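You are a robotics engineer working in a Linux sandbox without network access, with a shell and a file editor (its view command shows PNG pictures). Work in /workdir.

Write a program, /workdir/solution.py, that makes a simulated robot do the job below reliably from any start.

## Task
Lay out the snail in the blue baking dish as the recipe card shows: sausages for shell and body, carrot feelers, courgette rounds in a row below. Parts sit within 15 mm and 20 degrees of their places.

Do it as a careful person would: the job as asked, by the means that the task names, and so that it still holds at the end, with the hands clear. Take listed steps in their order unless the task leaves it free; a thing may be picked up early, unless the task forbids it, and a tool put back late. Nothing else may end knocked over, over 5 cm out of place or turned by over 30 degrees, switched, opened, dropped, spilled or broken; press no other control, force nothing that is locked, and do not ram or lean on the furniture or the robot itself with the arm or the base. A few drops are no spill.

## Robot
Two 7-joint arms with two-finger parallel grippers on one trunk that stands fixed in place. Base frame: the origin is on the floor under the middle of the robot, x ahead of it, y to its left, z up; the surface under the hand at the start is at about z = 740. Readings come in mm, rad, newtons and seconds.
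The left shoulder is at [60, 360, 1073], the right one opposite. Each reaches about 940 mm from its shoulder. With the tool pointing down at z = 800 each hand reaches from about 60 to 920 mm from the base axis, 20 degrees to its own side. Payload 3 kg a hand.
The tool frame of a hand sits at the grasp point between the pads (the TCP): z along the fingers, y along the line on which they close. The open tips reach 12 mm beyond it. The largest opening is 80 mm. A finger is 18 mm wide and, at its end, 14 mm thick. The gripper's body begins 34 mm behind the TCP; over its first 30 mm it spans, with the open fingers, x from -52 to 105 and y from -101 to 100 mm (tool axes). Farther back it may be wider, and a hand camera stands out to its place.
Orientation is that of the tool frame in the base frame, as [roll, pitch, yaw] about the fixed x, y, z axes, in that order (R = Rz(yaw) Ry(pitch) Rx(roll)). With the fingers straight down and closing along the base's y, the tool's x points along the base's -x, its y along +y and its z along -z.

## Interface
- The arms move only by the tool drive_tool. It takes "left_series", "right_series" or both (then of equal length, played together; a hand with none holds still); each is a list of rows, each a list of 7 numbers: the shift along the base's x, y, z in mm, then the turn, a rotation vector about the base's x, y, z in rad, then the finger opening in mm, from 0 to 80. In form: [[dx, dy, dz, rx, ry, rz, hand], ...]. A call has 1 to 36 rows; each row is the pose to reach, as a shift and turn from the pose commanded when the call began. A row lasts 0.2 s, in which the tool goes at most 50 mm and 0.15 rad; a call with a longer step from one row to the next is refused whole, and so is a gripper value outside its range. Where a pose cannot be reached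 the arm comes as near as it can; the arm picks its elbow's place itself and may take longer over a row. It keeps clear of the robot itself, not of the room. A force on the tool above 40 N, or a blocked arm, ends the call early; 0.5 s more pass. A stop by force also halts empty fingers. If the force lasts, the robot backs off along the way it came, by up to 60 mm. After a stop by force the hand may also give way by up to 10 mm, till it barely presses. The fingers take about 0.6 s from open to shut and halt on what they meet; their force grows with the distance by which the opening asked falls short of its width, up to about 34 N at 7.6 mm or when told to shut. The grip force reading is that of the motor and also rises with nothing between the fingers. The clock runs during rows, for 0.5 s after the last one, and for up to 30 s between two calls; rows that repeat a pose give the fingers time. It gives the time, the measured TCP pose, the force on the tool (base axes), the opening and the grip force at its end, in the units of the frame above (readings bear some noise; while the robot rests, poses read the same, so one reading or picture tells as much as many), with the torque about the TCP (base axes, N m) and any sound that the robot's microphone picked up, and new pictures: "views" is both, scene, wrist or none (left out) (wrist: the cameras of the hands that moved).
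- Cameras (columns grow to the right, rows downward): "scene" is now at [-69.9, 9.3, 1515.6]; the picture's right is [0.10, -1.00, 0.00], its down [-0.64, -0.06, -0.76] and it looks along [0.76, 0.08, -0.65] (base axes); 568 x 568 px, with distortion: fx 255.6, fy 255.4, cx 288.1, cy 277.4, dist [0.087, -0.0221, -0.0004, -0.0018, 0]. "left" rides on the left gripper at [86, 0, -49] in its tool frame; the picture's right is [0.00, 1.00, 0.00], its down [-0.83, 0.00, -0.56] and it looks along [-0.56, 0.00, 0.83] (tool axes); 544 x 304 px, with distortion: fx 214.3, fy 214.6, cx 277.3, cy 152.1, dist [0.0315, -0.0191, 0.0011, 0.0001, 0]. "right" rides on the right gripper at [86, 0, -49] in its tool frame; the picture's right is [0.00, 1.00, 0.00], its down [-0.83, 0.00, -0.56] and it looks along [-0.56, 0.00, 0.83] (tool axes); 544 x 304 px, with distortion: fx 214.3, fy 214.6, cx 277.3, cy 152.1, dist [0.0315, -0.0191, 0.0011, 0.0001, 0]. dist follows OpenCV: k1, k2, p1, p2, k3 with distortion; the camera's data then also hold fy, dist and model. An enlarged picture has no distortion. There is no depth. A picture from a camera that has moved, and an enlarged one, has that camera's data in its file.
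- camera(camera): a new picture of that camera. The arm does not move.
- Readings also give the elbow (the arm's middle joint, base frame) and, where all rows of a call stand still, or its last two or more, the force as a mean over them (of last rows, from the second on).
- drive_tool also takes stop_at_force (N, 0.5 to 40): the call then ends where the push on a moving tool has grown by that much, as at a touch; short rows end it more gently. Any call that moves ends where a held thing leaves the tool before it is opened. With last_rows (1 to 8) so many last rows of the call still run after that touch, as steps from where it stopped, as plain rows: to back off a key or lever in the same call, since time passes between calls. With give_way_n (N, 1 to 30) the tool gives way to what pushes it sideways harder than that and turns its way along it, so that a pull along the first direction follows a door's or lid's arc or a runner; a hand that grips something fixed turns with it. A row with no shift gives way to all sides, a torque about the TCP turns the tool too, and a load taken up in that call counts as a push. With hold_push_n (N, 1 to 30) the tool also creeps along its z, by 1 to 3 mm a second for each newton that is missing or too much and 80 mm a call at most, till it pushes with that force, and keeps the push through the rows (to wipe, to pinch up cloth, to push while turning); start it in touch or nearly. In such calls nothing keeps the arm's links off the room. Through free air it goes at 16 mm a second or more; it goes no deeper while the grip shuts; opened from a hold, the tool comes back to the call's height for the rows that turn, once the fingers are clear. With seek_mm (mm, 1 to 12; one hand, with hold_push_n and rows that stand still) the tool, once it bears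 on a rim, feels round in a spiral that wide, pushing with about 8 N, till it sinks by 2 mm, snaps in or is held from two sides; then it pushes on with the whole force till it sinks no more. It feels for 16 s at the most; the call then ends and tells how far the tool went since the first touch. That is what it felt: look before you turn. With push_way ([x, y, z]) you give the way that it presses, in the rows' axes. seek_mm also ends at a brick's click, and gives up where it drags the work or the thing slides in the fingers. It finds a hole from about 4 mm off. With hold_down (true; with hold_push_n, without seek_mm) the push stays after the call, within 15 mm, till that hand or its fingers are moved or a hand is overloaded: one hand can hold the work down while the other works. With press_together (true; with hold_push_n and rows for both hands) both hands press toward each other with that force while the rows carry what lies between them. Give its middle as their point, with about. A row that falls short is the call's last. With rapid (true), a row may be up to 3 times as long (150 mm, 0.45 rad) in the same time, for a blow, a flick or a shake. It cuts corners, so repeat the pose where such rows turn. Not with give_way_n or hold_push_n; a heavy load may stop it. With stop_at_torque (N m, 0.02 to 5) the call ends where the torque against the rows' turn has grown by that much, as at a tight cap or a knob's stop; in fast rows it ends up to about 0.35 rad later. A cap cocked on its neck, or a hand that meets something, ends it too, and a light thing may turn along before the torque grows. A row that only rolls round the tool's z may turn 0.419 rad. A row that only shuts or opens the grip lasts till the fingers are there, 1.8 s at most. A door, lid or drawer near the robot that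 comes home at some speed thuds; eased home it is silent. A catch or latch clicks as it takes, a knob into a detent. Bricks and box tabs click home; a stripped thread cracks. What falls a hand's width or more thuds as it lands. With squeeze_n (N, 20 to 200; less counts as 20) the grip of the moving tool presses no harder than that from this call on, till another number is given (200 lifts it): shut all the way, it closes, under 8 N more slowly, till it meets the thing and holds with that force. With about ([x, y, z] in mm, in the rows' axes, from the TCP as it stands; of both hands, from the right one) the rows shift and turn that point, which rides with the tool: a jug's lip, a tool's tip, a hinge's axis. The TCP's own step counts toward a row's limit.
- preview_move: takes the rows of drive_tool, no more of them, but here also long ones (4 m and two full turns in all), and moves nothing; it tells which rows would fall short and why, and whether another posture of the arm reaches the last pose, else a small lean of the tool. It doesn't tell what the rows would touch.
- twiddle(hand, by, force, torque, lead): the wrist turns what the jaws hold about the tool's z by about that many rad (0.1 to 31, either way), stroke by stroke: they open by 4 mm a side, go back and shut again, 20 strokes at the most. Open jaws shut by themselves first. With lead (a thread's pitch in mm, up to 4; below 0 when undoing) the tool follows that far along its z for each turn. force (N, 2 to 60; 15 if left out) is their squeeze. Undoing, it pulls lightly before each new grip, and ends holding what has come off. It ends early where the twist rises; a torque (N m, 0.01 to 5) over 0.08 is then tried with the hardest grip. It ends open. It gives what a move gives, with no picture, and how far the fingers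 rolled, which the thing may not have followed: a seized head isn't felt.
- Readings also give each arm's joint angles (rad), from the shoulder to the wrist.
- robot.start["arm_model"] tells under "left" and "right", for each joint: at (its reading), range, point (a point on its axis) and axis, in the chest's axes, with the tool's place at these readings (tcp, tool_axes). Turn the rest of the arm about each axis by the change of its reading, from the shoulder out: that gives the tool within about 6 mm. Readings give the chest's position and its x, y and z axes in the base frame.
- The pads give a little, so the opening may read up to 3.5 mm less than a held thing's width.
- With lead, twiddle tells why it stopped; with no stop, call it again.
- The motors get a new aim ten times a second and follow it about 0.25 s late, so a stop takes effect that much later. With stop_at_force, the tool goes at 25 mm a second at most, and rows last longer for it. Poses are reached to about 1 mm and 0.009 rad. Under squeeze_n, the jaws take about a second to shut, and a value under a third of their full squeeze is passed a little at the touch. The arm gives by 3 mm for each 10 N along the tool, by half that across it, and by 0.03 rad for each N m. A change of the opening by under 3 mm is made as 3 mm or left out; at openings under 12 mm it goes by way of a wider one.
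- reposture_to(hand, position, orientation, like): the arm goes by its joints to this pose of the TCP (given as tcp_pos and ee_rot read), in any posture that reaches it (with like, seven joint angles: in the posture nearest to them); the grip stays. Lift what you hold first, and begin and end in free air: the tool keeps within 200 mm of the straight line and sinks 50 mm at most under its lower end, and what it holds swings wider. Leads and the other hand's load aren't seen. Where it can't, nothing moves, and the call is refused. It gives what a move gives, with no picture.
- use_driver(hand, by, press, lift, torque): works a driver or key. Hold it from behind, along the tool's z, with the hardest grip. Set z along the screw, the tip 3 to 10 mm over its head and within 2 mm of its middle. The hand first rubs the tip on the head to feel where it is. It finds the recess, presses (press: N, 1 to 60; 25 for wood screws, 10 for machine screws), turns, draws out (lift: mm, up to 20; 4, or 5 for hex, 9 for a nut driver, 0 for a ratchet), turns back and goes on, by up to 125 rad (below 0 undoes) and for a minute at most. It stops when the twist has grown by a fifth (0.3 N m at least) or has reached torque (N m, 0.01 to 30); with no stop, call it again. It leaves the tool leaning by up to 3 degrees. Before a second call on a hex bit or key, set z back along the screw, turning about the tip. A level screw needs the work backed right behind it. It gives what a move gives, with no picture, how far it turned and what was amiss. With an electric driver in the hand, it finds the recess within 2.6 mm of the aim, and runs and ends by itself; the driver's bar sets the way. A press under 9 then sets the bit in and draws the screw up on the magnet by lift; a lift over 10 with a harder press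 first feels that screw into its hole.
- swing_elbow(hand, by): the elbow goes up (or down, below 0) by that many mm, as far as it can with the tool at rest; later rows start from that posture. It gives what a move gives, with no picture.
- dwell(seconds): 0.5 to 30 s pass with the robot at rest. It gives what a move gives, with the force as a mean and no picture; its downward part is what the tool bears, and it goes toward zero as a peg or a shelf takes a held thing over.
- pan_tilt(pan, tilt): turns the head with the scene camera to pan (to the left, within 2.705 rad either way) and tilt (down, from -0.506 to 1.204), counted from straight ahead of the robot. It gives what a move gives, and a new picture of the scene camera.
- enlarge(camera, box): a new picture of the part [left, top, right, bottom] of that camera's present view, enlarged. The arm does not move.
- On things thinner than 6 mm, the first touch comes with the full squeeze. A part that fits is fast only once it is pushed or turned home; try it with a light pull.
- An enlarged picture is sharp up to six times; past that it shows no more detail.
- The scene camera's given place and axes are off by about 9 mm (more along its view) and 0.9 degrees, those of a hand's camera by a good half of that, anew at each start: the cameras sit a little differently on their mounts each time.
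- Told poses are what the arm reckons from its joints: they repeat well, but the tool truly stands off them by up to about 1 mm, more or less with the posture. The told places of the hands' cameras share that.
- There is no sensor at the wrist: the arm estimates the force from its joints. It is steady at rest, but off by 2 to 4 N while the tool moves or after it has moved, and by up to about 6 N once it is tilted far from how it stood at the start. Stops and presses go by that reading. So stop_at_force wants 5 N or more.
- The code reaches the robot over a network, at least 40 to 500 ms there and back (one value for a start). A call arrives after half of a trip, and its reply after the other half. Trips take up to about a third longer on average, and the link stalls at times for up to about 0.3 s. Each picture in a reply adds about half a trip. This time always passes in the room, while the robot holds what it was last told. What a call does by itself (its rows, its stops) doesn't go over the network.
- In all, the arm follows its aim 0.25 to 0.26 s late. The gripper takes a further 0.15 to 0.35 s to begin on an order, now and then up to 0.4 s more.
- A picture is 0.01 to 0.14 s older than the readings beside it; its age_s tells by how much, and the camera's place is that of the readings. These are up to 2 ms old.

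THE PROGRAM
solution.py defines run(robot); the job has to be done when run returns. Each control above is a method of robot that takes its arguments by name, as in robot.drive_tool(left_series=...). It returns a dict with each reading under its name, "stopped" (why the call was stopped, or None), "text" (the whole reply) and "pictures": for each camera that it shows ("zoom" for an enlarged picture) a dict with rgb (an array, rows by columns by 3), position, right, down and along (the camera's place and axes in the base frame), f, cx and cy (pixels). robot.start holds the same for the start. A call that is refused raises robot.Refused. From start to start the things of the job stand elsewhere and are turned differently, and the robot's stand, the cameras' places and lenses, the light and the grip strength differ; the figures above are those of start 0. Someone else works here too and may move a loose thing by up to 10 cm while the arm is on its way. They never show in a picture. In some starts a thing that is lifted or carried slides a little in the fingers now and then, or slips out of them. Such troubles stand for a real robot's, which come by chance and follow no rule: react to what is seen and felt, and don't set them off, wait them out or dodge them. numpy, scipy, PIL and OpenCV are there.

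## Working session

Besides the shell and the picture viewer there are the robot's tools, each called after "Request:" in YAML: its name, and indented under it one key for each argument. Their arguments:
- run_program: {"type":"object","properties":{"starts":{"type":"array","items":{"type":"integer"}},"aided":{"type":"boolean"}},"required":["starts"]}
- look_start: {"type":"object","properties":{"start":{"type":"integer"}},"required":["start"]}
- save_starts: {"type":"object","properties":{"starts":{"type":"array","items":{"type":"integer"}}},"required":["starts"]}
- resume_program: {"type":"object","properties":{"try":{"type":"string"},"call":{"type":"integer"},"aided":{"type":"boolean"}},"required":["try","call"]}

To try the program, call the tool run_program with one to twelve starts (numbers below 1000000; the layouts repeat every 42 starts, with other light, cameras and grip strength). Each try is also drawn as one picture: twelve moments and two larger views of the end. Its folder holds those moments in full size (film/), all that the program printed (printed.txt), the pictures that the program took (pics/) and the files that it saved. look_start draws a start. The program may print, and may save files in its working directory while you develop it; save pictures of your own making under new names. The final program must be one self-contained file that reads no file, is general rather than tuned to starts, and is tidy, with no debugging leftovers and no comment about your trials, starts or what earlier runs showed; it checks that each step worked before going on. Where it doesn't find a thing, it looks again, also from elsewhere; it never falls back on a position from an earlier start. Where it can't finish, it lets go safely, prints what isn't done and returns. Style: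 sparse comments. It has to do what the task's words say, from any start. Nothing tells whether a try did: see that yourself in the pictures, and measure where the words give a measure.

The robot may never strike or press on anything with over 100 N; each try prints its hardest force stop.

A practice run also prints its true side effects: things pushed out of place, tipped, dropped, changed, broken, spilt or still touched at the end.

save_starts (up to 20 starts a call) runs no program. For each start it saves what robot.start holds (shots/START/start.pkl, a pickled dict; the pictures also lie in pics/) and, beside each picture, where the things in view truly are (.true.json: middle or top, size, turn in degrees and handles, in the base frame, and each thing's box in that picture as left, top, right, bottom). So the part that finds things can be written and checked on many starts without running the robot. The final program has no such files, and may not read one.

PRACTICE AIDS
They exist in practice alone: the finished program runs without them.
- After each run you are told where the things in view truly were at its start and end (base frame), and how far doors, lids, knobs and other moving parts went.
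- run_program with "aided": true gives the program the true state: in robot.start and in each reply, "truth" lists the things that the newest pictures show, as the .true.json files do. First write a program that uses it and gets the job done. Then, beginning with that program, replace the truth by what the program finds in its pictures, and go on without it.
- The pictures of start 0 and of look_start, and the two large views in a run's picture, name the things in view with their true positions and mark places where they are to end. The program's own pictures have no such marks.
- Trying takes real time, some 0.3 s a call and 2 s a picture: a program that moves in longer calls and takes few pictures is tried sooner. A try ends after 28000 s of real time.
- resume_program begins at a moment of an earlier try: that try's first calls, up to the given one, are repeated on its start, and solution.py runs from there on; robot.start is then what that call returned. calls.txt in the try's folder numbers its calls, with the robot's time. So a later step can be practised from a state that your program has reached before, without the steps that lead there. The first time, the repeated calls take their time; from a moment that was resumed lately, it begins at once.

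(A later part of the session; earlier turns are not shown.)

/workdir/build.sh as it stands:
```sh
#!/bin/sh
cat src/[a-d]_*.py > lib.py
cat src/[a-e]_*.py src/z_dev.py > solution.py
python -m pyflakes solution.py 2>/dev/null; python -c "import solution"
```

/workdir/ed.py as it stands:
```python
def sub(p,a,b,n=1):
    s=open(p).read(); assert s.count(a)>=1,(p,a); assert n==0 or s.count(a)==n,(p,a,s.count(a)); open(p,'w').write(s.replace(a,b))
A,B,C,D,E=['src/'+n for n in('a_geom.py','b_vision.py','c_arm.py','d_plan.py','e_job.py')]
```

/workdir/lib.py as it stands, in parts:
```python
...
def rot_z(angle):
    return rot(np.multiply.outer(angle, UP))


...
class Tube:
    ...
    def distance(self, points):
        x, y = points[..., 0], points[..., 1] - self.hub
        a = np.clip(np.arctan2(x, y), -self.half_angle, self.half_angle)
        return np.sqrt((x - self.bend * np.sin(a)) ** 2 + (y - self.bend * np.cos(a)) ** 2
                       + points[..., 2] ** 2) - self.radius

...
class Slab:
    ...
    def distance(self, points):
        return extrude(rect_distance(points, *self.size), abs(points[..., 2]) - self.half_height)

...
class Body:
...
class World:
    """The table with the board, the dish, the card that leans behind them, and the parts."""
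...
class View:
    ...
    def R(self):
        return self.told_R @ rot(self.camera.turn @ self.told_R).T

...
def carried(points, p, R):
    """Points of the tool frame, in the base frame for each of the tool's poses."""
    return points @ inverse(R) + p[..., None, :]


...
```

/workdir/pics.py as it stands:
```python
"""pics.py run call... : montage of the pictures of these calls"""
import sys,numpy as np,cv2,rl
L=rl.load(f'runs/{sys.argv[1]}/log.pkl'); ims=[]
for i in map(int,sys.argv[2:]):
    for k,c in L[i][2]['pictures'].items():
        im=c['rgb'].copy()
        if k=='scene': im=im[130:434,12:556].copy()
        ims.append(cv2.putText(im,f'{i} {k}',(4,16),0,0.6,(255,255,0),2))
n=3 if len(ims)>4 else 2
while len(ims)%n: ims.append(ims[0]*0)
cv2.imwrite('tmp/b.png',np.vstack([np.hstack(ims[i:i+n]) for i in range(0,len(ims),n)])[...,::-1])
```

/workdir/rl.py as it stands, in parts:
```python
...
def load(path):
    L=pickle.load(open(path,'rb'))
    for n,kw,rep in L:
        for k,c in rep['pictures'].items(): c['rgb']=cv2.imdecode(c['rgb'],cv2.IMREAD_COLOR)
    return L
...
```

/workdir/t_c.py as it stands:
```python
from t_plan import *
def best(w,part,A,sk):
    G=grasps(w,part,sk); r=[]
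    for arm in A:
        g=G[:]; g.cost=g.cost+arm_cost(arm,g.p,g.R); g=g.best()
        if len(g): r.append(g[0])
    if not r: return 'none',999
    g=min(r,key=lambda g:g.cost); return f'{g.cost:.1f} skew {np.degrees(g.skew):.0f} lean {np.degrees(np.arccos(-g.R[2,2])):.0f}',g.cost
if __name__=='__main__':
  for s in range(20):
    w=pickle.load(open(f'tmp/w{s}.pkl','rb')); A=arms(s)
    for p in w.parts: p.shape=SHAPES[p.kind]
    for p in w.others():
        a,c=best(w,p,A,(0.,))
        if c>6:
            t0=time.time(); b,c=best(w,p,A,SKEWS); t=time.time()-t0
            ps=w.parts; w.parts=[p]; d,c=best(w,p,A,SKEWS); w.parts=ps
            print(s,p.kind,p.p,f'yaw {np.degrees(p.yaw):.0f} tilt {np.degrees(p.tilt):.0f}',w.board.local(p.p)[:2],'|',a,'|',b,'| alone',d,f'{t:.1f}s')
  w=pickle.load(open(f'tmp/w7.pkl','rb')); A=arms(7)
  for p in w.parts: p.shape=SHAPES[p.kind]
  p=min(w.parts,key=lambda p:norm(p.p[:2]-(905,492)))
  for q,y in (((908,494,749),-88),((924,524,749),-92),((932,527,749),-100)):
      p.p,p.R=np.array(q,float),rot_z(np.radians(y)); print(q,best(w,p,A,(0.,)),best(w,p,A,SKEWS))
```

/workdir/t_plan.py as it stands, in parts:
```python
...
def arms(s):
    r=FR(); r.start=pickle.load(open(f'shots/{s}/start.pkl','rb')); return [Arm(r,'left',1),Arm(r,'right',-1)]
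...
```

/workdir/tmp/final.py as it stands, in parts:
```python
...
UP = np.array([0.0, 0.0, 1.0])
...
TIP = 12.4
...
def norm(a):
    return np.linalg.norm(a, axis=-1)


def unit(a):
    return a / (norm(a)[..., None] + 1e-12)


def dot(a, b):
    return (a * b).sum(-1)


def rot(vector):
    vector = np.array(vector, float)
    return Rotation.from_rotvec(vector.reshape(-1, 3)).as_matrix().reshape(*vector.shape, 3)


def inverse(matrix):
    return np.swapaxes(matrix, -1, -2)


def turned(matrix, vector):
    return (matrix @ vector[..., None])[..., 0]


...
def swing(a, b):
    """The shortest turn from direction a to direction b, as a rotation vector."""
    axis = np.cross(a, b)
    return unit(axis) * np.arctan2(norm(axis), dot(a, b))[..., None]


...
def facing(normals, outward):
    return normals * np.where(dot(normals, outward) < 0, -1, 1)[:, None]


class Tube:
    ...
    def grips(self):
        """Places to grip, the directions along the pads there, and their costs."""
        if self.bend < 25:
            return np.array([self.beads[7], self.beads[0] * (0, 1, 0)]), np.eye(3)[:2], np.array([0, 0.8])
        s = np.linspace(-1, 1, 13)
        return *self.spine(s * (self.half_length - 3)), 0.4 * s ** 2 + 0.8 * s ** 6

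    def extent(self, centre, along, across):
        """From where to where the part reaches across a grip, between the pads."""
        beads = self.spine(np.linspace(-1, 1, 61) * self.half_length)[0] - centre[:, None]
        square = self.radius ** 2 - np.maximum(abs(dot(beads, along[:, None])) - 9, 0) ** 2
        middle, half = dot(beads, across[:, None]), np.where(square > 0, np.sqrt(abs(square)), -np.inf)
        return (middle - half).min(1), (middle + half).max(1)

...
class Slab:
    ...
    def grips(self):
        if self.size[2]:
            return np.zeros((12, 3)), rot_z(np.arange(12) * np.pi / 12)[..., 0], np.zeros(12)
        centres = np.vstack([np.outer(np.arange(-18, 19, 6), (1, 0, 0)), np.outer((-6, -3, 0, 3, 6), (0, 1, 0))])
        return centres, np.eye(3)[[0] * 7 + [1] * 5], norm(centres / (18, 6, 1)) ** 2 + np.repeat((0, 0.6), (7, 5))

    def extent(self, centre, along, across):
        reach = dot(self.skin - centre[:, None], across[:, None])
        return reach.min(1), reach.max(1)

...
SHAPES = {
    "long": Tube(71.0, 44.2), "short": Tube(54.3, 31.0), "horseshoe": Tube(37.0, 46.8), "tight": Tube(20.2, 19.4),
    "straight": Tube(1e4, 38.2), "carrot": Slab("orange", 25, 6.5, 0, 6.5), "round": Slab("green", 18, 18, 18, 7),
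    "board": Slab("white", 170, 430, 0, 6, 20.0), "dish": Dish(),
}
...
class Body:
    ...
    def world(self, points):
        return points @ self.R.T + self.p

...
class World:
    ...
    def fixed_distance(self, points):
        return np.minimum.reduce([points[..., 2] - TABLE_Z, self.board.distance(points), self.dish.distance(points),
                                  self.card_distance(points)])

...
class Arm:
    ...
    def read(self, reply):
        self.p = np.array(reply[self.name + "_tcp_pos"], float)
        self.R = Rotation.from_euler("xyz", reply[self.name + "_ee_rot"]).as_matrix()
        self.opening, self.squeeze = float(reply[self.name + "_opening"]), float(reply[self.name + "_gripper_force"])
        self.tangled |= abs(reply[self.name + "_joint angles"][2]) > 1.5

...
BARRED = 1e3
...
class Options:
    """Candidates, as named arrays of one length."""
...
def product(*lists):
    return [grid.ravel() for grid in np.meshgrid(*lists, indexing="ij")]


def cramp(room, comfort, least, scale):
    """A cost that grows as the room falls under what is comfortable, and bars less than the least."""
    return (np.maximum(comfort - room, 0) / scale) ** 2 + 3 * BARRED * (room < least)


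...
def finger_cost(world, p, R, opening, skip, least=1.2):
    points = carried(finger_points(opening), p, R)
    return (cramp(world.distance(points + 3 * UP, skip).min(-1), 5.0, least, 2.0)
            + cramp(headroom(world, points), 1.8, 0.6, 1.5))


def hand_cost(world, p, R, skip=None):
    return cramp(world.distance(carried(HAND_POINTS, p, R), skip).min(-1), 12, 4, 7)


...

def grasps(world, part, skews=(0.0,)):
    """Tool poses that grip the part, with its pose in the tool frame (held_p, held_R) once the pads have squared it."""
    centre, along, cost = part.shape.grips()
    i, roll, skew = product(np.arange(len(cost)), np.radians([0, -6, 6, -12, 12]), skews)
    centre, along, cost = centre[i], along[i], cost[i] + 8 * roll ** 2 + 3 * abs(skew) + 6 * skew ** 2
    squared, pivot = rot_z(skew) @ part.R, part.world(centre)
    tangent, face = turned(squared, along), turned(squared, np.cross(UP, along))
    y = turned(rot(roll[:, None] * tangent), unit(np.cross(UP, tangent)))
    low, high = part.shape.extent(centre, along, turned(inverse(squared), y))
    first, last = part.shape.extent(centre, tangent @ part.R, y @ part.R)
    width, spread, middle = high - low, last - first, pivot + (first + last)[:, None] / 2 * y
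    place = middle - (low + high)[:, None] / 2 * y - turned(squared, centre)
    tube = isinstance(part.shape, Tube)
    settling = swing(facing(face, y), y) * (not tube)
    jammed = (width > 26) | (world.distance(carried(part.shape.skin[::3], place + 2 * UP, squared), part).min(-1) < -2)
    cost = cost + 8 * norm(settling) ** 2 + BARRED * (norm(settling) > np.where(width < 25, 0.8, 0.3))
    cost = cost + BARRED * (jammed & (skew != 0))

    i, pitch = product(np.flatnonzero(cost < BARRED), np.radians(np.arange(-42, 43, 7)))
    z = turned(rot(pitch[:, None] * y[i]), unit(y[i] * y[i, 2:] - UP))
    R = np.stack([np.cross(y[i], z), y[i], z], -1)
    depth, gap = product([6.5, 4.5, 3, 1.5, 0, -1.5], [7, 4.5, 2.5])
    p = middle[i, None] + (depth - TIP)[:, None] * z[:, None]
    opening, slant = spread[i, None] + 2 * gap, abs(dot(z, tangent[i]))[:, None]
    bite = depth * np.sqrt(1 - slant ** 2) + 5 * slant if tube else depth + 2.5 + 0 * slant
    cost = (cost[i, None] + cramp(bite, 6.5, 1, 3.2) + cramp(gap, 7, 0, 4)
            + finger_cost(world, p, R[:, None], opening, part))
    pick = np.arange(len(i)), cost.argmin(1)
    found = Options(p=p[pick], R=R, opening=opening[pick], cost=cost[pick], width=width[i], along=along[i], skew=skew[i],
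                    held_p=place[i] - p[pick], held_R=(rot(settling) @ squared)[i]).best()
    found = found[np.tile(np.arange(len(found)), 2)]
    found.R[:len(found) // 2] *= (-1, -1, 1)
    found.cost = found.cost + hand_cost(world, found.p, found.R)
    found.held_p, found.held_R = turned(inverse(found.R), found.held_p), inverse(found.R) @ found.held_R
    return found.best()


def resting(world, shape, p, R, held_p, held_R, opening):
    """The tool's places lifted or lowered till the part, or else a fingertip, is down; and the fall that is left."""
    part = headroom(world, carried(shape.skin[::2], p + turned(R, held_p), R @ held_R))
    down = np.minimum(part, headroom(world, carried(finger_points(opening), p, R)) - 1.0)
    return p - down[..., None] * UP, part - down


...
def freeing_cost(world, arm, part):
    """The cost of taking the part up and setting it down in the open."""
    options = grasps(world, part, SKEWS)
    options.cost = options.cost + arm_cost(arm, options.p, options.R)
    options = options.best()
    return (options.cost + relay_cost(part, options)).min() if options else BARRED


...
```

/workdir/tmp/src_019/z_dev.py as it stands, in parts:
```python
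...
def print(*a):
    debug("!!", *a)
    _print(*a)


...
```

Request:
run_program:
  starts: [42,43,45,48,49,50,54,55]

```text
start 42: the program ran to its end; ended at 870 s after 285 calls; force stops 0; side effects: none; picture: runs/021_start42/film.png
truly, at the start (base frame, mm): tight curled sausage middle [489.0, 475.0, 753.0], turned 84.0 degrees; horseshoe sausage middle [740.0, 325.0, 761.0], turned 0.0 degrees; short curved sausage middle [467.0, 315.0, 753.0], turned 172.0 degrees; short curved sausage middle [795.0, 480.0, 761.0], turned 120.0 degrees; long curved sausage middle [720.0, 453.0, 761.0], turned -104.0 degrees; long curved sausage middle [554.0, 397.0, 761.0], turned 28.0 degrees; straight sausage middle [549.0, -256.0, 761.0], turned -130.0 degrees; straight sausage middle [740.0, -322.0, 761.0], turned 0.0 degrees; carrot stick middle [698.0, -373.0, 754.0], turned 127.0 degrees; carrot stick middle [837.0, -218.0, 758.0], turned 41.0 degrees; courgette round middle [773.0, -173.0, 759.0], turned -42.0 degrees; courgette round middle [634.0, -295.0, 759.0], turned 100.0 degrees; courgette round middle [678.0, -170.0, 759.0], turned 95.0 degrees; courgette round middle [828.0, -332.0, 759.0], turned 49.0 degrees; courgette round middle [605.0, -175.0, 759.0], turned 110.0 degrees; courgette round middle [603.0, -372.0, 754.0], turned -147.0 degrees
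truly, at the end (base frame, mm): tight curled sausage middle [705.0, 94.0, 767.0], turned -179.0 degrees; horseshoe sausage middle [688.0, 134.0, 767.0], turned 1.0 degrees; short curved sausage middle [744.0, 69.0, 767.0], turned -136.0 degrees; short curved sausage middle [667.0, 70.0, 767.0], turned 133.0 degrees; long curved sausage middle [735.0, 160.0, 767.0], turned -44.0 degrees; long curved sausage middle [641.0, 159.0, 767.0], turned 45.0 degrees; straight sausage middle [619.0, 57.0, 767.0], turned -90.0 degrees; straight sausage middle [658.0, -18.0, 767.0], turned -22.0 degrees; carrot stick middle [732.0, -68.0, 764.0], turned 140.0 degrees; carrot stick middle [742.0, -17.0, 764.0], turned 18.0 degrees; courgette round middle [574.0, 71.0, 765.0], turned -159.0 degrees; courgette round middle [578.0, 119.0, 765.0], turned -96.0 degrees; courgette round middle [573.0, -29.0, 765.0], turned 157.0 degrees; courgette round middle [576.0, 219.0, 765.0], turned 162.0 degrees; courgette round middle [575.0, -81.0, 765.0], turned -76.0 degrees; courgette round middle [578.0, 169.0, 765.0], turned 171.0 degrees
Trouble: something has moved.
The snail is laid out.

start 43: the program ran to its end; ended at 735 s after 222 calls; force stops 0; side effects: none; picture: runs/021_start43/film.png
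truly, at the start (base frame, mm): tight curled sausage middle [533.0, 265.0, 752.0], turned 86.0 degrees; horseshoe sausage middle [877.0, 540.0, 761.0], turned -136.0 degrees; short curved sausage middle [545.0, 378.0, 760.0], turned 24.0 degrees; short curved sausage middle [716.0, 432.0, 761.0], turned 85.0 degrees; long curved sausage middle [737.0, 556.0, 759.0], turned 101.0 degrees; long curved sausage middle [592.0, 503.0, 761.0], turned 69.0 degrees; straight sausage middle [514.0, -194.0, 749.0], turned -72.0 degrees; straight sausage middle [790.0, -272.0, 761.0], turned 0.0 degrees; carrot stick middle [901.0, -191.0, 755.0], turned 31.0 degrees; carrot stick middle [703.0, -322.0, 746.0], turned -170.0 degrees; courgette round middle [784.0, -107.0, 759.0], turned -13.0 degrees; courgette round middle [879.0, -268.0, 759.0], turned 147.0 degrees; courgette round middle [720.0, -125.0, 759.0], turned 10.0 degrees; courgette round middle [772.0, -205.0, 759.0], turned 0.0 degrees; courgette round middle [516.0, -89.0, 747.0], turned -38.0 degrees; courgette round middle [657.0, -216.0, 759.0], turned 160.0 degrees
truly, at the end (base frame, mm): tight curled sausage middle [755.0, 144.0, 767.0], turned -171.0 degrees; horseshoe sausage middle [737.0, 184.0, 767.0], turned 2.0 degrees; short curved sausage middle [714.0, 120.0, 767.0], turned 135.0 degrees; short curved sausage middle [791.0, 121.0, 767.0], turned -136.0 degrees; long curved sausage middle [787.0, 208.0, 767.0], turned -46.0 degrees; long curved sausage middle [688.0, 210.0, 767.0], turned 44.0 degrees; straight sausage middle [669.0, 106.0, 767.0], turned -90.0 degrees; straight sausage middle [708.0, 31.0, 767.0], turned -22.0 degrees; carrot stick middle [790.0, 33.0, 764.0], turned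 18.0 degrees; carrot stick middle [780.0, -19.0, 764.0], turned 140.0 degrees; courgette round middle [625.0, 119.0, 765.0], turned 106.0 degrees; courgette round middle [624.0, 269.0, 765.0], turned -146.0 degrees; courgette round middle [626.0, 70.0, 765.0], turned 125.0 degrees; courgette round middle [627.0, 223.0, 765.0], turned 74.0 degrees; courgette round middle [626.0, 19.0, 765.0], turned 165.0 degrees; courgette round middle [626.0, 168.0, 765.0], turned 98.0 degrees
Trouble: the left hand didn't get there: it fell short.
The snail is laid out.

start 45: the program ran to its end; ended at 654 s after 216 calls; force stops 0; side effects: none; picture: runs/021_start45/film.png
truly, at the start (base frame, mm): tight curled sausage middle [625.0, 376.0, 761.0], turned -155.0 degrees; horseshoe sausage middle [757.0, 353.0, 761.0], turned 178.0 degrees; short curved sausage middle [593.0, 476.0, 761.0], turned -3.0 degrees; short curved sausage middle [805.0, 549.0, 761.0], turned -167.0 degrees; long curved sausage middle [750.0, 464.0, 761.0], turned -165.0 degrees; long curved sausage middle [488.0, 419.0, 755.0], turned -93.0 degrees; straight sausage middle [516.0, -242.0, 761.0], turned -161.0 degrees; straight sausage middle [755.0, -307.0, 761.0], turned -56.0 degrees; carrot stick middle [853.0, -175.0, 753.0], turned -116.0 degrees; carrot stick middle [704.0, -122.0, 758.0], turned -143.0 degrees; courgette round middle [766.0, -131.0, 759.0], turned -153.0 degrees; courgette round middle [735.0, -197.0, 759.0], turned -40.0 degrees; courgette round middle [852.0, -243.0, 754.0], turned -99.0 degrees; courgette round middle [662.0, -286.0, 759.0], turned 155.0 degrees; courgette round middle [473.0, -149.0, 747.0], turned 35.0 degrees; courgette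 round middle [477.0, -65.0, 747.0], turned -100.0 degrees
truly, at the end (base frame, mm): tight curled sausage middle [705.0, 144.0, 767.0], turned -180.0 degrees; horseshoe sausage middle [688.0, 183.0, 767.0], turned -1.0 degrees; short curved sausage middle [745.0, 120.0, 767.0], turned -135.0 degrees; short curved sausage middle [665.0, 120.0, 767.0], turned 136.0 degrees; long curved sausage middle [738.0, 207.0, 767.0], turned -45.0 degrees; long curved sausage middle [638.0, 210.0, 767.0], turned 45.0 degrees; straight sausage middle [618.0, 106.0, 767.0], turned -90.0 degrees; straight sausage middle [658.0, 32.0, 767.0], turned 158.0 degrees; carrot stick middle [732.0, -18.0, 764.0], turned -39.0 degrees; carrot stick middle [742.0, 34.0, 764.0], turned -162.0 degrees; courgette round middle [577.0, 120.0, 765.0], turned -80.0 degrees; courgette round middle [578.0, 170.0, 765.0], turned -38.0 degrees; courgette round middle [575.0, 270.0, 765.0], turned 167.0 degrees; courgette round middle [573.0, 223.0, 765.0], turned -106.0 degrees; courgette round middle [572.0, 73.0, 765.0], turned 166.0 degrees; courgette round middle [577.0, 21.0, 765.0], turned 115.0 degrees
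Trouble: the short didn't come down.
The snail is laid out.

start 48: the program ran to its end; ended at 567 s after 193 calls; force stops 0; side effects: none; picture: runs/021_start48/film.png
truly, at the start (base frame, mm): tight curled sausage middle [481.0, 199.0, 754.0], turned 171.0 degrees; horseshoe sausage middle [799.0, 225.0, 761.0], turned 9.0 degrees; short curved sausage middle [465.0, 138.0, 749.0], turned -114.0 degrees; short curved sausage middle [710.0, 362.0, 761.0], turned 26.0 degrees; long curved sausage middle [750.0, 302.0, 761.0], turned 0.0 degrees; long curved sausage middle [533.0, 300.0, 761.0], turned 154.0 degrees; straight sausage middle [556.0, -443.0, 761.0], turned 50.0 degrees; straight sausage middle [798.0, -426.0, 761.0], turned 147.0 degrees; carrot stick middle [800.0, -272.0, 758.0], turned -90.0 degrees; carrot stick middle [833.0, -353.0, 758.0], turned 58.0 degrees; courgette round middle [637.0, -370.0, 759.0], turned -44.0 degrees; courgette round middle [735.0, -347.0, 759.0], turned -40.0 degrees; courgette round middle [659.0, -264.0, 759.0], turned 44.0 degrees; courgette round middle [654.0, -468.0, 755.0], turned -1.0 degrees; courgette round middle [488.0, -184.0, 754.0], turned 159.0 degrees; courgette round middle [472.0, -245.0, 747.0], turned 66.0 degrees
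truly, at the end (base frame, mm): tight curled sausage middle [707.0, -5.0, 767.0], turned -178.0 degrees; horseshoe sausage middle [689.0, 33.0, 767.0], turned 0.0 degrees; short curved sausage middle [744.0, -31.0, 767.0], turned -134.0 degrees; short curved sausage middle [667.0, -29.0, 767.0], turned 136.0 degrees; long curved sausage middle [737.0, 58.0, 767.0], turned -45.0 degrees; long curved sausage middle [643.0, 59.0, 767.0], turned 44.0 degrees; straight sausage middle [619.0, -44.0, 767.0], turned 90.0 degrees; straight sausage middle [660.0, -118.0, 767.0], turned -22.0 degrees; carrot stick middle [743.0, -117.0, 764.0], turned -162.0 degrees; carrot stick middle [733.0, -169.0, 764.0], turned -40.0 degrees; courgette round middle [577.0, 18.0, 765.0], turned 77.0 degrees; courgette round middle [574.0, 71.0, 765.0], turned -80.0 degrees; courgette round middle [577.0, -30.0, 765.0], turned -79.0 degrees; courgette round middle [577.0, 117.0, 765.0], turned -136.0 degrees; courgette round middle [576.0, -131.0, 765.0], turned -137.0 degrees; courgette round middle [579.0, -82.0, 765.0], turned -171.0 degrees
Trouble: the right hand didn't get there: stopped in row 2 (right hand): the held thing left the tool; the commanded pose is now the measured one.
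The snail is laid out.

start 49: the program ran to its end; ended at 1361 s after 367 calls; force stops 0; side effects: none; picture: runs/021_start49/film.png
truly, at the start (base frame, mm): tight curled sausage middle [530.0, 510.0, 752.0], turned 69.0 degrees; horseshoe sausage middle [775.0, 444.0, 761.0], turned -160.0 degrees; short curved sausage middle [651.0, 516.0, 761.0], turned 136.0 degrees; short curved sausage middle [730.0, 561.0, 761.0], turned -102.0 degrees; long curved sausage middle [908.0, 494.0, 749.0], turned -88.0 degrees; long curved sausage middle [515.0, 404.0, 749.0], turned -111.0 degrees; straight sausage middle [577.0, -204.0, 761.0], turned -109.0 degrees; straight sausage middle [863.0, -251.0, 761.0], turned 1.0 degrees; carrot stick middle [850.0, -72.0, 758.0], turned -90.0 degrees; carrot stick middle [897.0, -92.0, 756.0], turned 164.0 degrees; courgette round middle [785.0, -75.0, 759.0], turned -90.0 degrees; courgette round middle [791.0, -173.0, 759.0], turned 62.0 degrees; courgette round middle [705.0, -141.0, 759.0], turned 81.0 degrees; courgette round middle [781.0, -268.0, 755.0], turned -105.0 degrees; courgette round middle [543.0, 108.0, 756.0], turned -88.0 degrees; courgette round middle [514.0, -24.0, 747.0], turned 2.0 degrees
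truly, at the end (base frame, mm): tight curled sausage middle [755.0, 189.0, 767.0], turned 180.0 degrees; horseshoe sausage middle [740.0, 232.0, 767.0], turned -3.0 degrees; short curved sausage middle [796.0, 170.0, 767.0], turned -135.0 degrees; short curved sausage middle [714.0, 170.0, 767.0], turned 135.0 degrees; long curved sausage middle [939.0, 463.0, 749.0], turned -96.0 degrees; long curved sausage middle [788.0, 258.0, 767.0], turned -45.0 degrees; straight sausage middle [668.0, 157.0, 767.0], turned -90.0 degrees; straight sausage middle [708.0, 84.0, 767.0], turned -22.0 degrees; carrot stick middle [793.0, 83.0, 764.0], turned -162.0 degrees; carrot stick middle [782.0, 30.0, 764.0], turned -40.0 degrees; courgette round middle [621.0, 173.0, 765.0], turned -46.0 degrees; courgette round middle [623.0, 270.0, 765.0], turned -124.0 degrees; courgette round middle [625.0, 218.0, 765.0], turned -43.0 degrees; courgette round middle [624.0, 319.0, 765.0], turned -79.0 degrees; courgette round middle [627.0, 69.0, 765.0], turned -143.0 degrees; courgette round middle [626.0, 119.0, 765.0], turned 143.0 degrees
Trouble: something has moved.
Trouble: something has moved.
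Trouble: something has moved.
Trouble: the fingers met something above the long.
Trouble: the fingers met something above the long.
Trouble: the fingers met something above the long.
Trouble: the fingers met something above the long.
Trouble: the long can't be gripped.
Trouble: the long can't be gripped.
Trouble: the long can't be gripped.
Trouble: the long can't be gripped.
Trouble: the long can't be gripped.
Trouble: the long can't be gripped.
Trouble: the long can't be gripped.
Trouble: the long can't be gripped.
Trouble: the long can't be gripped.
Not done: the long -85 mm right of and -28 mm above the dish's middle.

start 50: the program ran to its end; ended at 638 s after 200 calls; force stops 0; side effects: none; picture: runs/021_start50/film.png
truly, at the start (base frame, mm): tight curled sausage middle [534.0, 450.0, 761.0], turned -135.0 degrees; horseshoe sausage middle [737.0, 477.0, 761.0], turned -77.0 degrees; short curved sausage middle [446.0, 327.0, 749.0], turned -161.0 degrees; short curved sausage middle [633.0, 522.0, 761.0], turned 25.0 degrees; long curved sausage middle [853.0, 516.0, 757.0], turned 107.0 degrees; long curved sausage middle [614.0, 616.0, 754.0], turned -4.0 degrees; straight sausage middle [533.0, -202.0, 761.0], turned 91.0 degrees; straight sausage middle [714.0, -234.0, 761.0], turned 110.0 degrees; carrot stick middle [810.0, -144.0, 758.0], turned -35.0 degrees; carrot stick middle [837.0, -68.0, 758.0], turned -113.0 degrees; courgette round middle [650.0, -209.0, 759.0], turned -62.0 degrees; courgette round middle [793.0, -248.0, 759.0], turned -42.0 degrees; courgette round middle [737.0, -148.0, 759.0], turned -19.0 degrees; courgette round middle [730.0, -60.0, 759.0], turned -33.0 degrees; courgette round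 middle [459.0, -3.0, 747.0], turned -93.0 degrees; courgette round middle [465.0, -85.0, 747.0], turned 7.0 degrees
truly, at the end (base frame, mm): tight curled sausage middle [704.0, 194.0, 767.0], turned -180.0 degrees; horseshoe sausage middle [688.0, 235.0, 767.0], turned 0.0 degrees; short curved sausage middle [744.0, 172.0, 767.0], turned -134.0 degrees; short curved sausage middle [664.0, 171.0, 767.0], turned 134.0 degrees; long curved sausage middle [738.0, 260.0, 767.0], turned -45.0 degrees; long curved sausage middle [638.0, 261.0, 767.0], turned 45.0 degrees; straight sausage middle [618.0, 157.0, 767.0], turned 90.0 degrees; straight sausage middle [657.0, 86.0, 767.0], turned -22.0 degrees; carrot stick middle [742.0, 85.0, 764.0], turned 18.0 degrees; carrot stick middle [730.0, 34.0, 764.0], turned 140.0 degrees; courgette round middle [574.0, 271.0, 765.0], turned -171.0 degrees; courgette round middle [574.0, 320.0, 765.0], turned -94.0 degrees; courgette round middle [576.0, 219.0, 765.0], turned -22.0 degrees; courgette round middle [577.0, 170.0, 765.0], turned 20.0 degrees; courgette round middle [574.0, 21.0, 765.0], turned 137.0 degrees; courgette round middle [577.0, 120.0, 765.0], turned -165.0 degrees
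The snail is laid out.

start 54: the program ran to its end; ended at 655 s after 200 calls; force stops 0; side effects: none; picture: runs/021_start54/film.png
truly, at the start (base frame, mm): tight curled sausage middle [542.0, 243.0, 761.0], turned -120.0 degrees; horseshoe sausage middle [771.0, 219.0, 761.0], turned 2.0 degrees; short curved sausage middle [618.0, 305.0, 761.0], turned -171.0 degrees; short curved sausage middle [784.0, 304.0, 761.0], turned 52.0 degrees; long curved sausage middle [857.0, 269.0, 749.0], turned 89.0 degrees; long curved sausage middle [549.0, 365.0, 761.0], turned -12.0 degrees; straight sausage middle [559.0, -409.0, 761.0], turned -156.0 degrees; straight sausage middle [846.0, -339.0, 760.0], turned 179.0 degrees; carrot stick middle [761.0, -385.0, 758.0], turned -81.0 degrees; carrot stick middle [694.0, -476.0, 746.0], turned 1.0 degrees; courgette round middle [763.0, -267.0, 759.0], turned 24.0 degrees; courgette round middle [687.0, -348.0, 759.0], turned 81.0 degrees; courgette round middle [851.0, -282.0, 754.0], turned -50.0 degrees; courgette round middle [834.0, -421.0, 759.0], turned -68.0 degrees; courgette round middle [629.0, -324.0, 759.0], turned 178.0 degrees; courgette round middle [472.0, -210.0, 747.0], turned 175.0 degrees
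truly, at the end (base frame, mm): tight curled sausage middle [704.0, -7.0, 767.0], turned -180.0 degrees; horseshoe sausage middle [688.0, 34.0, 767.0], turned -1.0 degrees; short curved sausage middle [665.0, -31.0, 767.0], turned 136.0 degrees; short curved sausage middle [744.0, -30.0, 767.0], turned -135.0 degrees; long curved sausage middle [637.0, 59.0, 767.0], turned 46.0 degrees; long curved sausage middle [738.0, 59.0, 767.0], turned -45.0 degrees; straight sausage middle [619.0, -41.0, 767.0], turned -90.0 degrees; straight sausage middle [658.0, -115.0, 767.0], turned 158.0 degrees; carrot stick middle [741.0, -116.0, 764.0], turned -162.0 degrees; carrot stick middle [731.0, -168.0, 764.0], turned -40.0 degrees; courgette round middle [577.0, -30.0, 765.0], turned 20.0 degrees; courgette round middle [575.0, 22.0, 765.0], turned -78.0 degrees; courgette round middle [574.0, 120.0, 765.0], turned -118.0 degrees; courgette round middle [576.0, 70.0, 765.0], turned -138.0 degrees; courgette round middle [577.0, -129.0, 765.0], turned 72.0 degrees; courgette round middle [574.0, -180.0, 765.0], turned 44.0 degrees
The snail is laid out.

start 55: the program ran to its end; ended at 657 s after 203 calls; force stops 0; side effects: none; picture: runs/021_start55/film.png
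truly, at the start (base frame, mm): tight curled sausage middle [501.0, 437.0, 761.0], turned 19.0 degrees; horseshoe sausage middle [800.0, 426.0, 761.0], turned -97.0 degrees; short curved sausage middle [486.0, 330.0, 749.0], turned 90.0 degrees; short curved sausage middle [723.0, 566.0, 761.0], turned -9.0 degrees; long curved sausage middle [817.0, 539.0, 761.0], turned -86.0 degrees; long curved sausage middle [482.0, 528.0, 749.0], turned -80.0 degrees; straight sausage middle [540.0, -204.0, 761.0], turned 179.0 degrees; straight sausage middle [863.0, -166.0, 749.0], turned -83.0 degrees; carrot stick middle [689.0, -217.0, 758.0], turned -121.0 degrees; carrot stick middle [747.0, -176.0, 758.0], turned 90.0 degrees; courgette round middle [783.0, -96.0, 759.0], turned -107.0 degrees; courgette round middle [680.0, -146.0, 759.0], turned -102.0 degrees; courgette round middle [760.0, -267.0, 756.0], turned 158.0 degrees; courgette round middle [664.0, -75.0, 759.0], turned -9.0 degrees; courgette round middle [494.0, -45.0, 756.0], turned -96.0 degrees; courgette round middle [605.0, -147.0, 759.0], turned 160.0 degrees
truly, at the end (base frame, mm): tight curled sausage middle [702.0, 194.0, 767.0], turned -180.0 degrees; horseshoe sausage middle [690.0, 233.0, 767.0], turned -3.0 degrees; short curved sausage middle [666.0, 168.0, 767.0], turned 134.0 degrees; short curved sausage middle [745.0, 172.0, 767.0], turned -135.0 degrees; long curved sausage middle [738.0, 259.0, 767.0], turned -45.0 degrees; long curved sausage middle [638.0, 258.0, 767.0], turned 45.0 degrees; straight sausage middle [617.0, 159.0, 767.0], turned 90.0 degrees; straight sausage middle [659.0, 83.0, 767.0], turned 158.0 degrees; carrot stick middle [732.0, 34.0, 764.0], turned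 -40.0 degrees; carrot stick middle [743.0, 85.0, 764.0], turned -162.0 degrees; courgette round middle [576.0, 222.0, 765.0], turned -90.0 degrees; courgette round middle [578.0, 270.0, 765.0], turned 162.0 degrees; courgette round middle [574.0, 320.0, 765.0], turned -163.0 degrees; courgette round middle [577.0, 121.0, 765.0], turned 104.0 degrees; courgette round middle [577.0, 23.0, 765.0], turned -60.0 degrees; courgette round middle [575.0, 172.0, 765.0], turned 100.0 degrees
The snail is laid out.
```

```bash
cd /workdir && grep -v "aim cost\|relay costs\|can't be" runs/021_start49/debug.txt | grep -A45 "takes horseshoe" | cut -c1-150
```

```text
[120]   left takes horseshoe [775.2 443.1 761. ] tilt 0 cost 0.5 direct True lean 0
[127]    set-down stop [ 0.6 -0.4  5.7] 
[129]   left takes tight [529.1 507.8 752. ] tilt 45 cost 4.1 direct False lean 15
[131] !! Trouble: something has moved.
[131] ('tight', -24.0, 34.8, -90) try 2
[131]   left takes tight [529.7 508.5 752. ] tilt 45 cost 4.0 direct False lean 15
[142] ('tight', -24.0, 34.8, -90) try 3
[142]   left takes tight [600.4 467.5 761. ] tilt 0 cost 1.4 direct True lean 0
[151]    track tight [754.9 190.5 767. ] known True 2.7 0.02
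[155]   left takes long [514.5 403.9 749. ] tilt 0 cost 2.9 direct True lean 6
[162]   left takes long [906.6 493.3 749. ] tilt 0 cost 14.6 direct False lean 22
[164]    stop at [895.4 490.  771.9] for [896.1 491.3 763.2]
[165] !! Trouble: the fingers met something above the long.
[169] ('long', -85.2, -27.5, 135) try 2
[169]   nudge long [909.1 495.4 749. ] -85 now 12.3 then 10.7 to [925.2 465.6 749. ] -86
[178] ('long', -85.2, -27.5, 135) try 3
[178]   left takes long [923.5 467.5 749. ] tilt 0 cost 13.2 direct False lean 28
[180]    stop at [907.3 469.1 771.7] for [913.9 467.5 757.3]
[181] !! Trouble: the fingers met something above the long.
[185] ('long', -85.2, -27.5, 135) try 4
[185]   left takes long [927.7 466.1 749. ] tilt 0 cost 14.1 direct False lean 35
[187]    stop at [910.5 468.4 771.1] for [916.3 466.9 757.9]
[188] !! Trouble: the fingers met something above the long.
[192] ('long', -85.2, -27.5, 135) try 5
[192]   left takes long [933.2 466.  749. ] tilt 0 cost 17.2 direct False lean 35
[194]    stop at [915.3 472.1 772.4] for [920.5 469.  763.2]
[195] !! Trouble: the fingers met something above the long.
[199] ('long', -85.2, -27.5, 135) try 6
[203] ('long', -85.2, -27.5, 135) try 7
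[207] ('long', -85.2, -27.5, 135) try 8
[211] ('long', -85.2, -27.5, 135) try 9
[215] ('long', -85.2, -27.5, 135) try 10
[219] ('long', -85.2, -27.5, 135) try 11
[223] ('long', -85.2, -27.5, 135) try 12
[227] ('long', -85.2, -27.5, 135) try 13
[231] ('long', -85.2, -27.5, 135) try 14
[235]   left takes short [651.5 515.8 761. ] tilt 0 cost 2.5 direct False lean 0
[242] ('short', -4.4, 69.8, -45) try 2
[242]   left takes short [659.6 506.2 761. ] tilt 0 cost 3.0 direct True lean 0
[249]   left takes short [730.  560.3 761. ] tilt 0 cost 2.5 direct False lean 0
[256] ('short', -4.4, -0.5, -135) try 2
[256]   left takes short [720.2 527.4 761. ] tilt 0 cost 2.6 direct True lean 0
[271] inspection: [('long', -85.2, -27.5, 135)]
[279] inspection: [('long', -85.2, -27.5, 135)]
[287] inspection: [('long', -85.2, -27.5, 135)]
[287]   left takes straight [ 577.5 -205.4  761. ] tilt 0 cost 0.4 direct True lean 0
```

```bash
cd /workdir && for s in 43 45 48; do grep -B3 -A3 "!! Trouble" runs/021_start$s/debug.txt | cut -c1-150; echo; done; grep -c untangle runs/021_*/debug.txt | tr '\n' ' '; grep -c "known False" runs/021_*/debug.txt | cut -d: -f2 | tr '\n' ' '; grep -c "in doubt" runs/021_*/debug.txt | cut -d: -f2 | tr '\n' ' '; grep -h "inspection" runs/021_*/debug.txt | cut -c1-100
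```

```text
[78]    set-down stop [ 0.1 -0.5  2.3] 
[87]   left takes horseshoe [876.1 538.9 761. ] tilt 0 cost 1.1 direct True lean 14
[97]   left takes tight [531.7 265.6 752. ] tilt 45 cost 2.1 direct True lean 35
[99] !! Trouble: the left hand didn't get there: it fell short.
[102] ('tight', -24.0, 34.8, -90) try 2
[102]   left takes tight [531.7 265.6 752. ] tilt 45 cost 2.4 direct True lean 35
[110]    track round [624.9 168.5 765. ] known True 2.6 0.00

[146]   left takes short [593.4 476.  761. ] tilt 0 cost 2.2 direct True lean 0
[150]    aim cost 1.8 shift [ 4. -4. -0.]
[151]    set-down stop [ 0.1  0.2 26.8] 
[151] !! Trouble: the short didn't come down.
[156] ('short', -4.4, 69.8, -45) try 2
[156]   left takes short [750.  398.4 761. ] tilt 0 cost 2.1 direct True lean 0
[160]    aim cost 1.8 shift [ 4. -4. -0.]

[87]   left takes horseshoe [799.7 224.  761. ] tilt 0 cost 0.2 direct True lean 0
[94]   right takes tight [482.1 198.5 754. ] tilt 41 cost 4.2 direct False lean 9
[99]    relay costs [2.1 2.  1.9 2.  2.  2.1]
[100] !! Trouble: the right hand didn't get there: stopped in row 2 (right hand): the held thing left the tool; the commanded pose is now the measured
[106] ('tight', -24.0, 34.8, -90) try 2
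[106]   left takes tight [480.3 198.8 754. ] tilt 38 cost 5.7 direct True lean 30
[109]    opening 47.3 for 51.5

runs/021_start42/debug.txt:1 runs/021_start43/debug.txt:0 runs/021_start45/debug.txt:0 runs/021_start48/debug.txt:0 runs/021_start49/debug.txt:0 runs/021_start50/debug.txt:0 runs/021_start54/debug.txt:0 runs/021_start55/debug.txt:0 1 0 0 1 2 0 1 0 0 0 0 1 1 0 0 0 [271] inspection: [('long', -85.2, -27.5, 135)]
[279] inspection: [('long', -85.2, -27.5, 135)]
[287] inspection: [('long', -85.2, -27.5, 135)]
[350] inspection: [('long', -85.2, -27.5, 135)]
[358] inspection: [('long', -85.2, -27.5, 135)]
[366] inspection: [('long', -85.2, -27.5, 135)]
```

```bash
cd /workdir && export OMP_NUM_THREADS=1 && cat > t_clr.py <<'E'
import pickle,numpy as np,rl
from lib import *
np.set_printoptions(suppress=True,precision=1,linewidth=200)
w=World(720,168.5,0)
def dense(op):
    P=np.array([(x,s*(op/2+y),z) for s in(1,-1) for x in np.linspace(-9,9,7) for y,z in ((0,12.4),(7,12.4),(14,12.4),(0,6),(0,0),(14,6),(14,0),(14,-3),(17.5,-9))])
    return P
for run,call,pos,yaw,tgt in (('021_start49',164,(908,494),-88,(896.1,491.3,763.2)),('020_start7',150,(908,494),-88,(895.8,490.3,763.2)),('021_start49',180,(924.5,468),-88,(913.9,467.5,757.3))):
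    L=pickle.load(open(f'runs/{run}/log.pkl','rb')); r=L[call][2]
    p=np.array(r['left_tcp_pos']); R=Rotation.from_euler('xyz',r['left_ee_rot']).as_matrix(); op=r['left_opening']
    b=Body('long',(*pos,749),rot_z(np.radians(yaw)))
    print(run,call,'open',op,'y',R[:,1].round(2).tolist(),'z',R[:,2].round(2).tolist(),'F',r['left_ft_force'])
    for name,q in [('stop',p)]+[(k,np.array(tgt)-k*R[:,2]) for k in (15,10,5,0)]:
        P=carried(dense(op),q,R); h=len(P)//2
        print('  ',name,q,'part',np.array([b.distance(P[:h]).min(),b.distance(P[h:]).min()]),'board',np.array([w.board.distance(P[:h]).min(),w.board.distance(P[h:]).min()]))
E
python t_clr.py; python pics.py 021_start49 163 179 186 193
```

```text
021_start49 164 open 79.6 y [0.08, -0.99, -0.1] z [0.36, 0.12, -0.93] F [-0.2, -1.2, 0.2]
   stop [895.4 490.  771.9] part [-2.3  6.6] board [4.7 9. ]
   15 [890.7 489.5 777.1] part [ 4.3 13.1] board [ 5.2 14.2]
   10 [892.5 490.1 772.5] part [-0.7  8.1] board [2.5 9.5]
   5 [894.3 490.7 767.8] part [-5.6  3.1] board [2.9 4.9]
   0 [896.1 491.3 763.2] part [-8.2 -1.8] board [2.9 0.3]
020_start7 150 open 79.9 y [0.07, -0.99, -0.09] z [0.36, 0.11, -0.93] F [-1.0, -1.6, -0.6]
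   stop [894.  489.9 772.4] part [-1.1  7.5] board [3.5 9.4]
   15 [890.4 488.6 777.1] part [ 4.6 13.3] board [ 5.3 14.1]
   10 [892.2 489.2 772.5] part [-0.4  8.3] board [2.2 9.5]
   5 [894.  489.7 767.8] part [-5.4  3.4] board [2.6 4.8]
   0 [895.8 490.3 763.2] part [-8.1 -1.5] board [2.5 0.2]
021_start49 180 open 79.9 y [-0.19, -0.98, -0.0] z [0.46, -0.08, -0.88] F [-0.2, -0.7, 1.3]
   stop [907.3 469.1 771.7] part [ 7.5 -0.8] board [ 6.5 22.4]
   15 [907.  468.8 770.6] part [ 6.7 -1.6] board [ 5.6 21.6]
   10 [909.3 468.3 766.1] part [ 1.7 -6.4] board [ 5.9 21.6]
   5 [911.6 467.9 761.7] part [-3.3 -7.6] board [ 6.3 22.1]
   0 [913.9 467.5 757.3] part [-7.7 -8.2] board [ 5.6 23.7]
```

View /workdir/tmp/b.png

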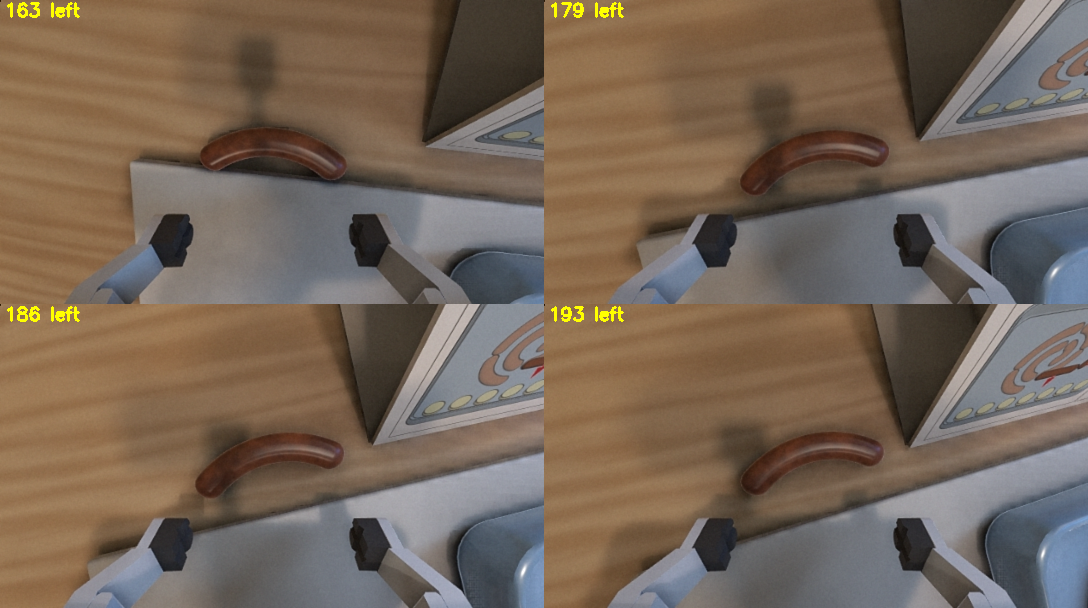

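```bash
cd /workdir && export OMP_NUM_THREADS=1 && python - <<'EOF'
from ed import *
s=open(D).read()
a=s.index("def grasps("); b=s.index("def resting(")
s=s[:a]+'''def grasps(world, part, skews=(0.0,)):
    """Tool poses that grip the part, with its pose in the tool frame (held_p, held_R) once the pads have squared it."""
    centre, along, cost = part.shape.grips()
    i, roll, skew, pitch = product(np.arange(len(cost)), np.radians([0, -6, 6, -12, 12]), skews,
                                   np.radians(np.arange(-42, 43, 7)))
    centre, along, cost = centre[i], along[i], cost[i] + 8 * roll ** 2 + 3 * abs(skew) + 6 * skew ** 2
    squared, pivot = rot_z(skew) @ part.R, part.world(centre)
    tangent, face = turned(squared, along), turned(squared, np.cross(UP, along))
    y = turned(rot(roll[:, None] * tangent), unit(np.cross(UP, tangent)))
    z = turned(rot(pitch[:, None] * y), unit(y * y[:, 2:] - UP))
    R = np.stack([np.cross(y, z), y, z], -1)
    low, high = part.shape.extent(centre, along, turned(inverse(squared), y))
    first, last = part.shape.extent(centre, np.where(skew[:, None], R[..., 0], tangent) @ part.R, y @ part.R)
    width, spread, middle = high - low, last - first, pivot + (first + last)[:, None] / 2 * y
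    place = middle - (low + high)[:, None] / 2 * y - turned(squared, centre)
    tube = isinstance(part.shape, Tube)
    settling = swing(facing(face, y), y) * (not tube)
    jammed = (width > 26) | (world.distance(carried(part.shape.skin[::3], place + 2 * UP, squared), part).min(-1) < -2)
    cost = cost + 8 * norm(settling) ** 2 + BARRED * (norm(settling) > np.where(width < 25, 0.8, 0.3))
    cost = cost + BARRED * ((spread > 64) | (jammed & (skew != 0)))

    i = np.flatnonzero(cost < BARRED)
    depth, gap = product([6.5, 4.5, 3, 1.5, 0, -1.5], [7, 4.5, 2.5])
    p = middle[i, None] + (depth - TIP)[:, None] * z[i, None]
    opening, slant = spread[i, None] + 2 * gap, abs(dot(z, tangent))[i, None]
    bite = depth * np.sqrt(1 - slant ** 2) + 5 * slant if tube else depth + 2.5 + 0 * slant
    cost = (cost[i, None] + cramp(bite, 6.5, 1, 3.2) + cramp(gap, 7, 0, 4)
            + finger_cost(world, p, R[i, None], opening, part))
    pick = np.arange(len(i)), cost.argmin(1)
    found = Options(p=p[pick], R=R[i], opening=opening[pick], cost=cost[pick], width=width[i], along=along[i],
                    skew=skew[i], held_p=place[i] - p[pick], held_R=(rot(settling) @ squared)[i]).best()
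    found = found[np.tile(np.arange(len(found)), 2)]
    found.R[:len(found) // 2] *= (-1, -1, 1)
    found.cost = found.cost + hand_cost(world, found.p, found.R)
    found.held_p, found.held_R = turned(inverse(found.R), found.held_p), inverse(found.R) @ found.held_R
    return found.best()


'''+s[b:]
open(D,'w').write(s)
EOF
./build.sh; cat > t_d.py <<'E'
from t_c import *
w=pickle.load(open(f'tmp/w7.pkl','rb')); A=arms(7)
for p in w.parts: p.shape=SHAPES[p.kind]
p=min(w.parts,key=lambda p:norm(p.p[:2]-(905,492))); w.parts=[p]
print('       ',*[f'{y:5d}' for y in (-130,-110,-100,-90,-80,-70,-50)])
for y in (465,494,524,560):
  for x in (909,916,925,940):
    out=[]
    for yaw in (-130,-110,-100,-90,-80,-70,-50):
        p.p,p.R=np.array((x,y,749.)),rot_z(np.radians(yaw))
        out.append('  -- ' if w.fixed_distance(p.world(p.shape.skin)+UP).min()<-1 else f'{min(freeing_cost(w,A[0],p),99):5.1f}')
    print(x,y,*out)
E
time python t_d.py; python t_nudge.py 0 2>&1 | cut -c1-200
```

```text
         -130  -110  -100   -90   -80   -70   -50
909 465   --    --    --   99.0   --    --    -- 
916 465   --    --   99.0  99.0  99.0   --    -- 
925 465   --   13.7  99.0  99.0   7.8   7.1   -- 
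940 465   4.6  99.0  99.0  99.0  99.0   8.4   4.4
909 494   --    --    --   99.0   --    --    -- 
916 494   --    --   99.0  99.0  99.0   --    -- 
925 494   --    7.5  10.9  99.0   8.5   7.5   -- 
940 494   4.3   8.5  99.0  99.0  99.0   8.9   4.9
909 524   --    --    --   99.0   --    --    -- 
916 524   --    --   99.0  99.0  99.0   --    -- 
925 524   --    7.2   8.7  99.0  11.8   8.1   -- 
940 524   4.8   9.2  99.0  99.0  99.0  99.0   5.5
909 560   --    --    --   99.0  99.0   --    -- 
916 560   --    --   99.0  99.0  99.0   --    -- 
925 560   --    7.9   8.2   9.9  99.0  99.0   -- 
940 560   3.3   6.0   9.3  99.0  99.0  99.0   6.3
7 long [905.6 492.  749. ] -88 now none free 1000.0 69s -> 14.3 [-8.4 31.2  8.4] [0.5 0.9] 48 lean 36 -> [21.  40.9] -6
7 long [926.5 532.9 749. ] -94 now 11.0 skew -40 lean 29 free 11.4 69s -> 11.4 [-14.6 -42.3   7.3] [0.5 0.9] 12 lean 36 -> [ 5.7 10.5] 0
real	1m16.692s
user	0m59.365s
sys	0m17.309s
```

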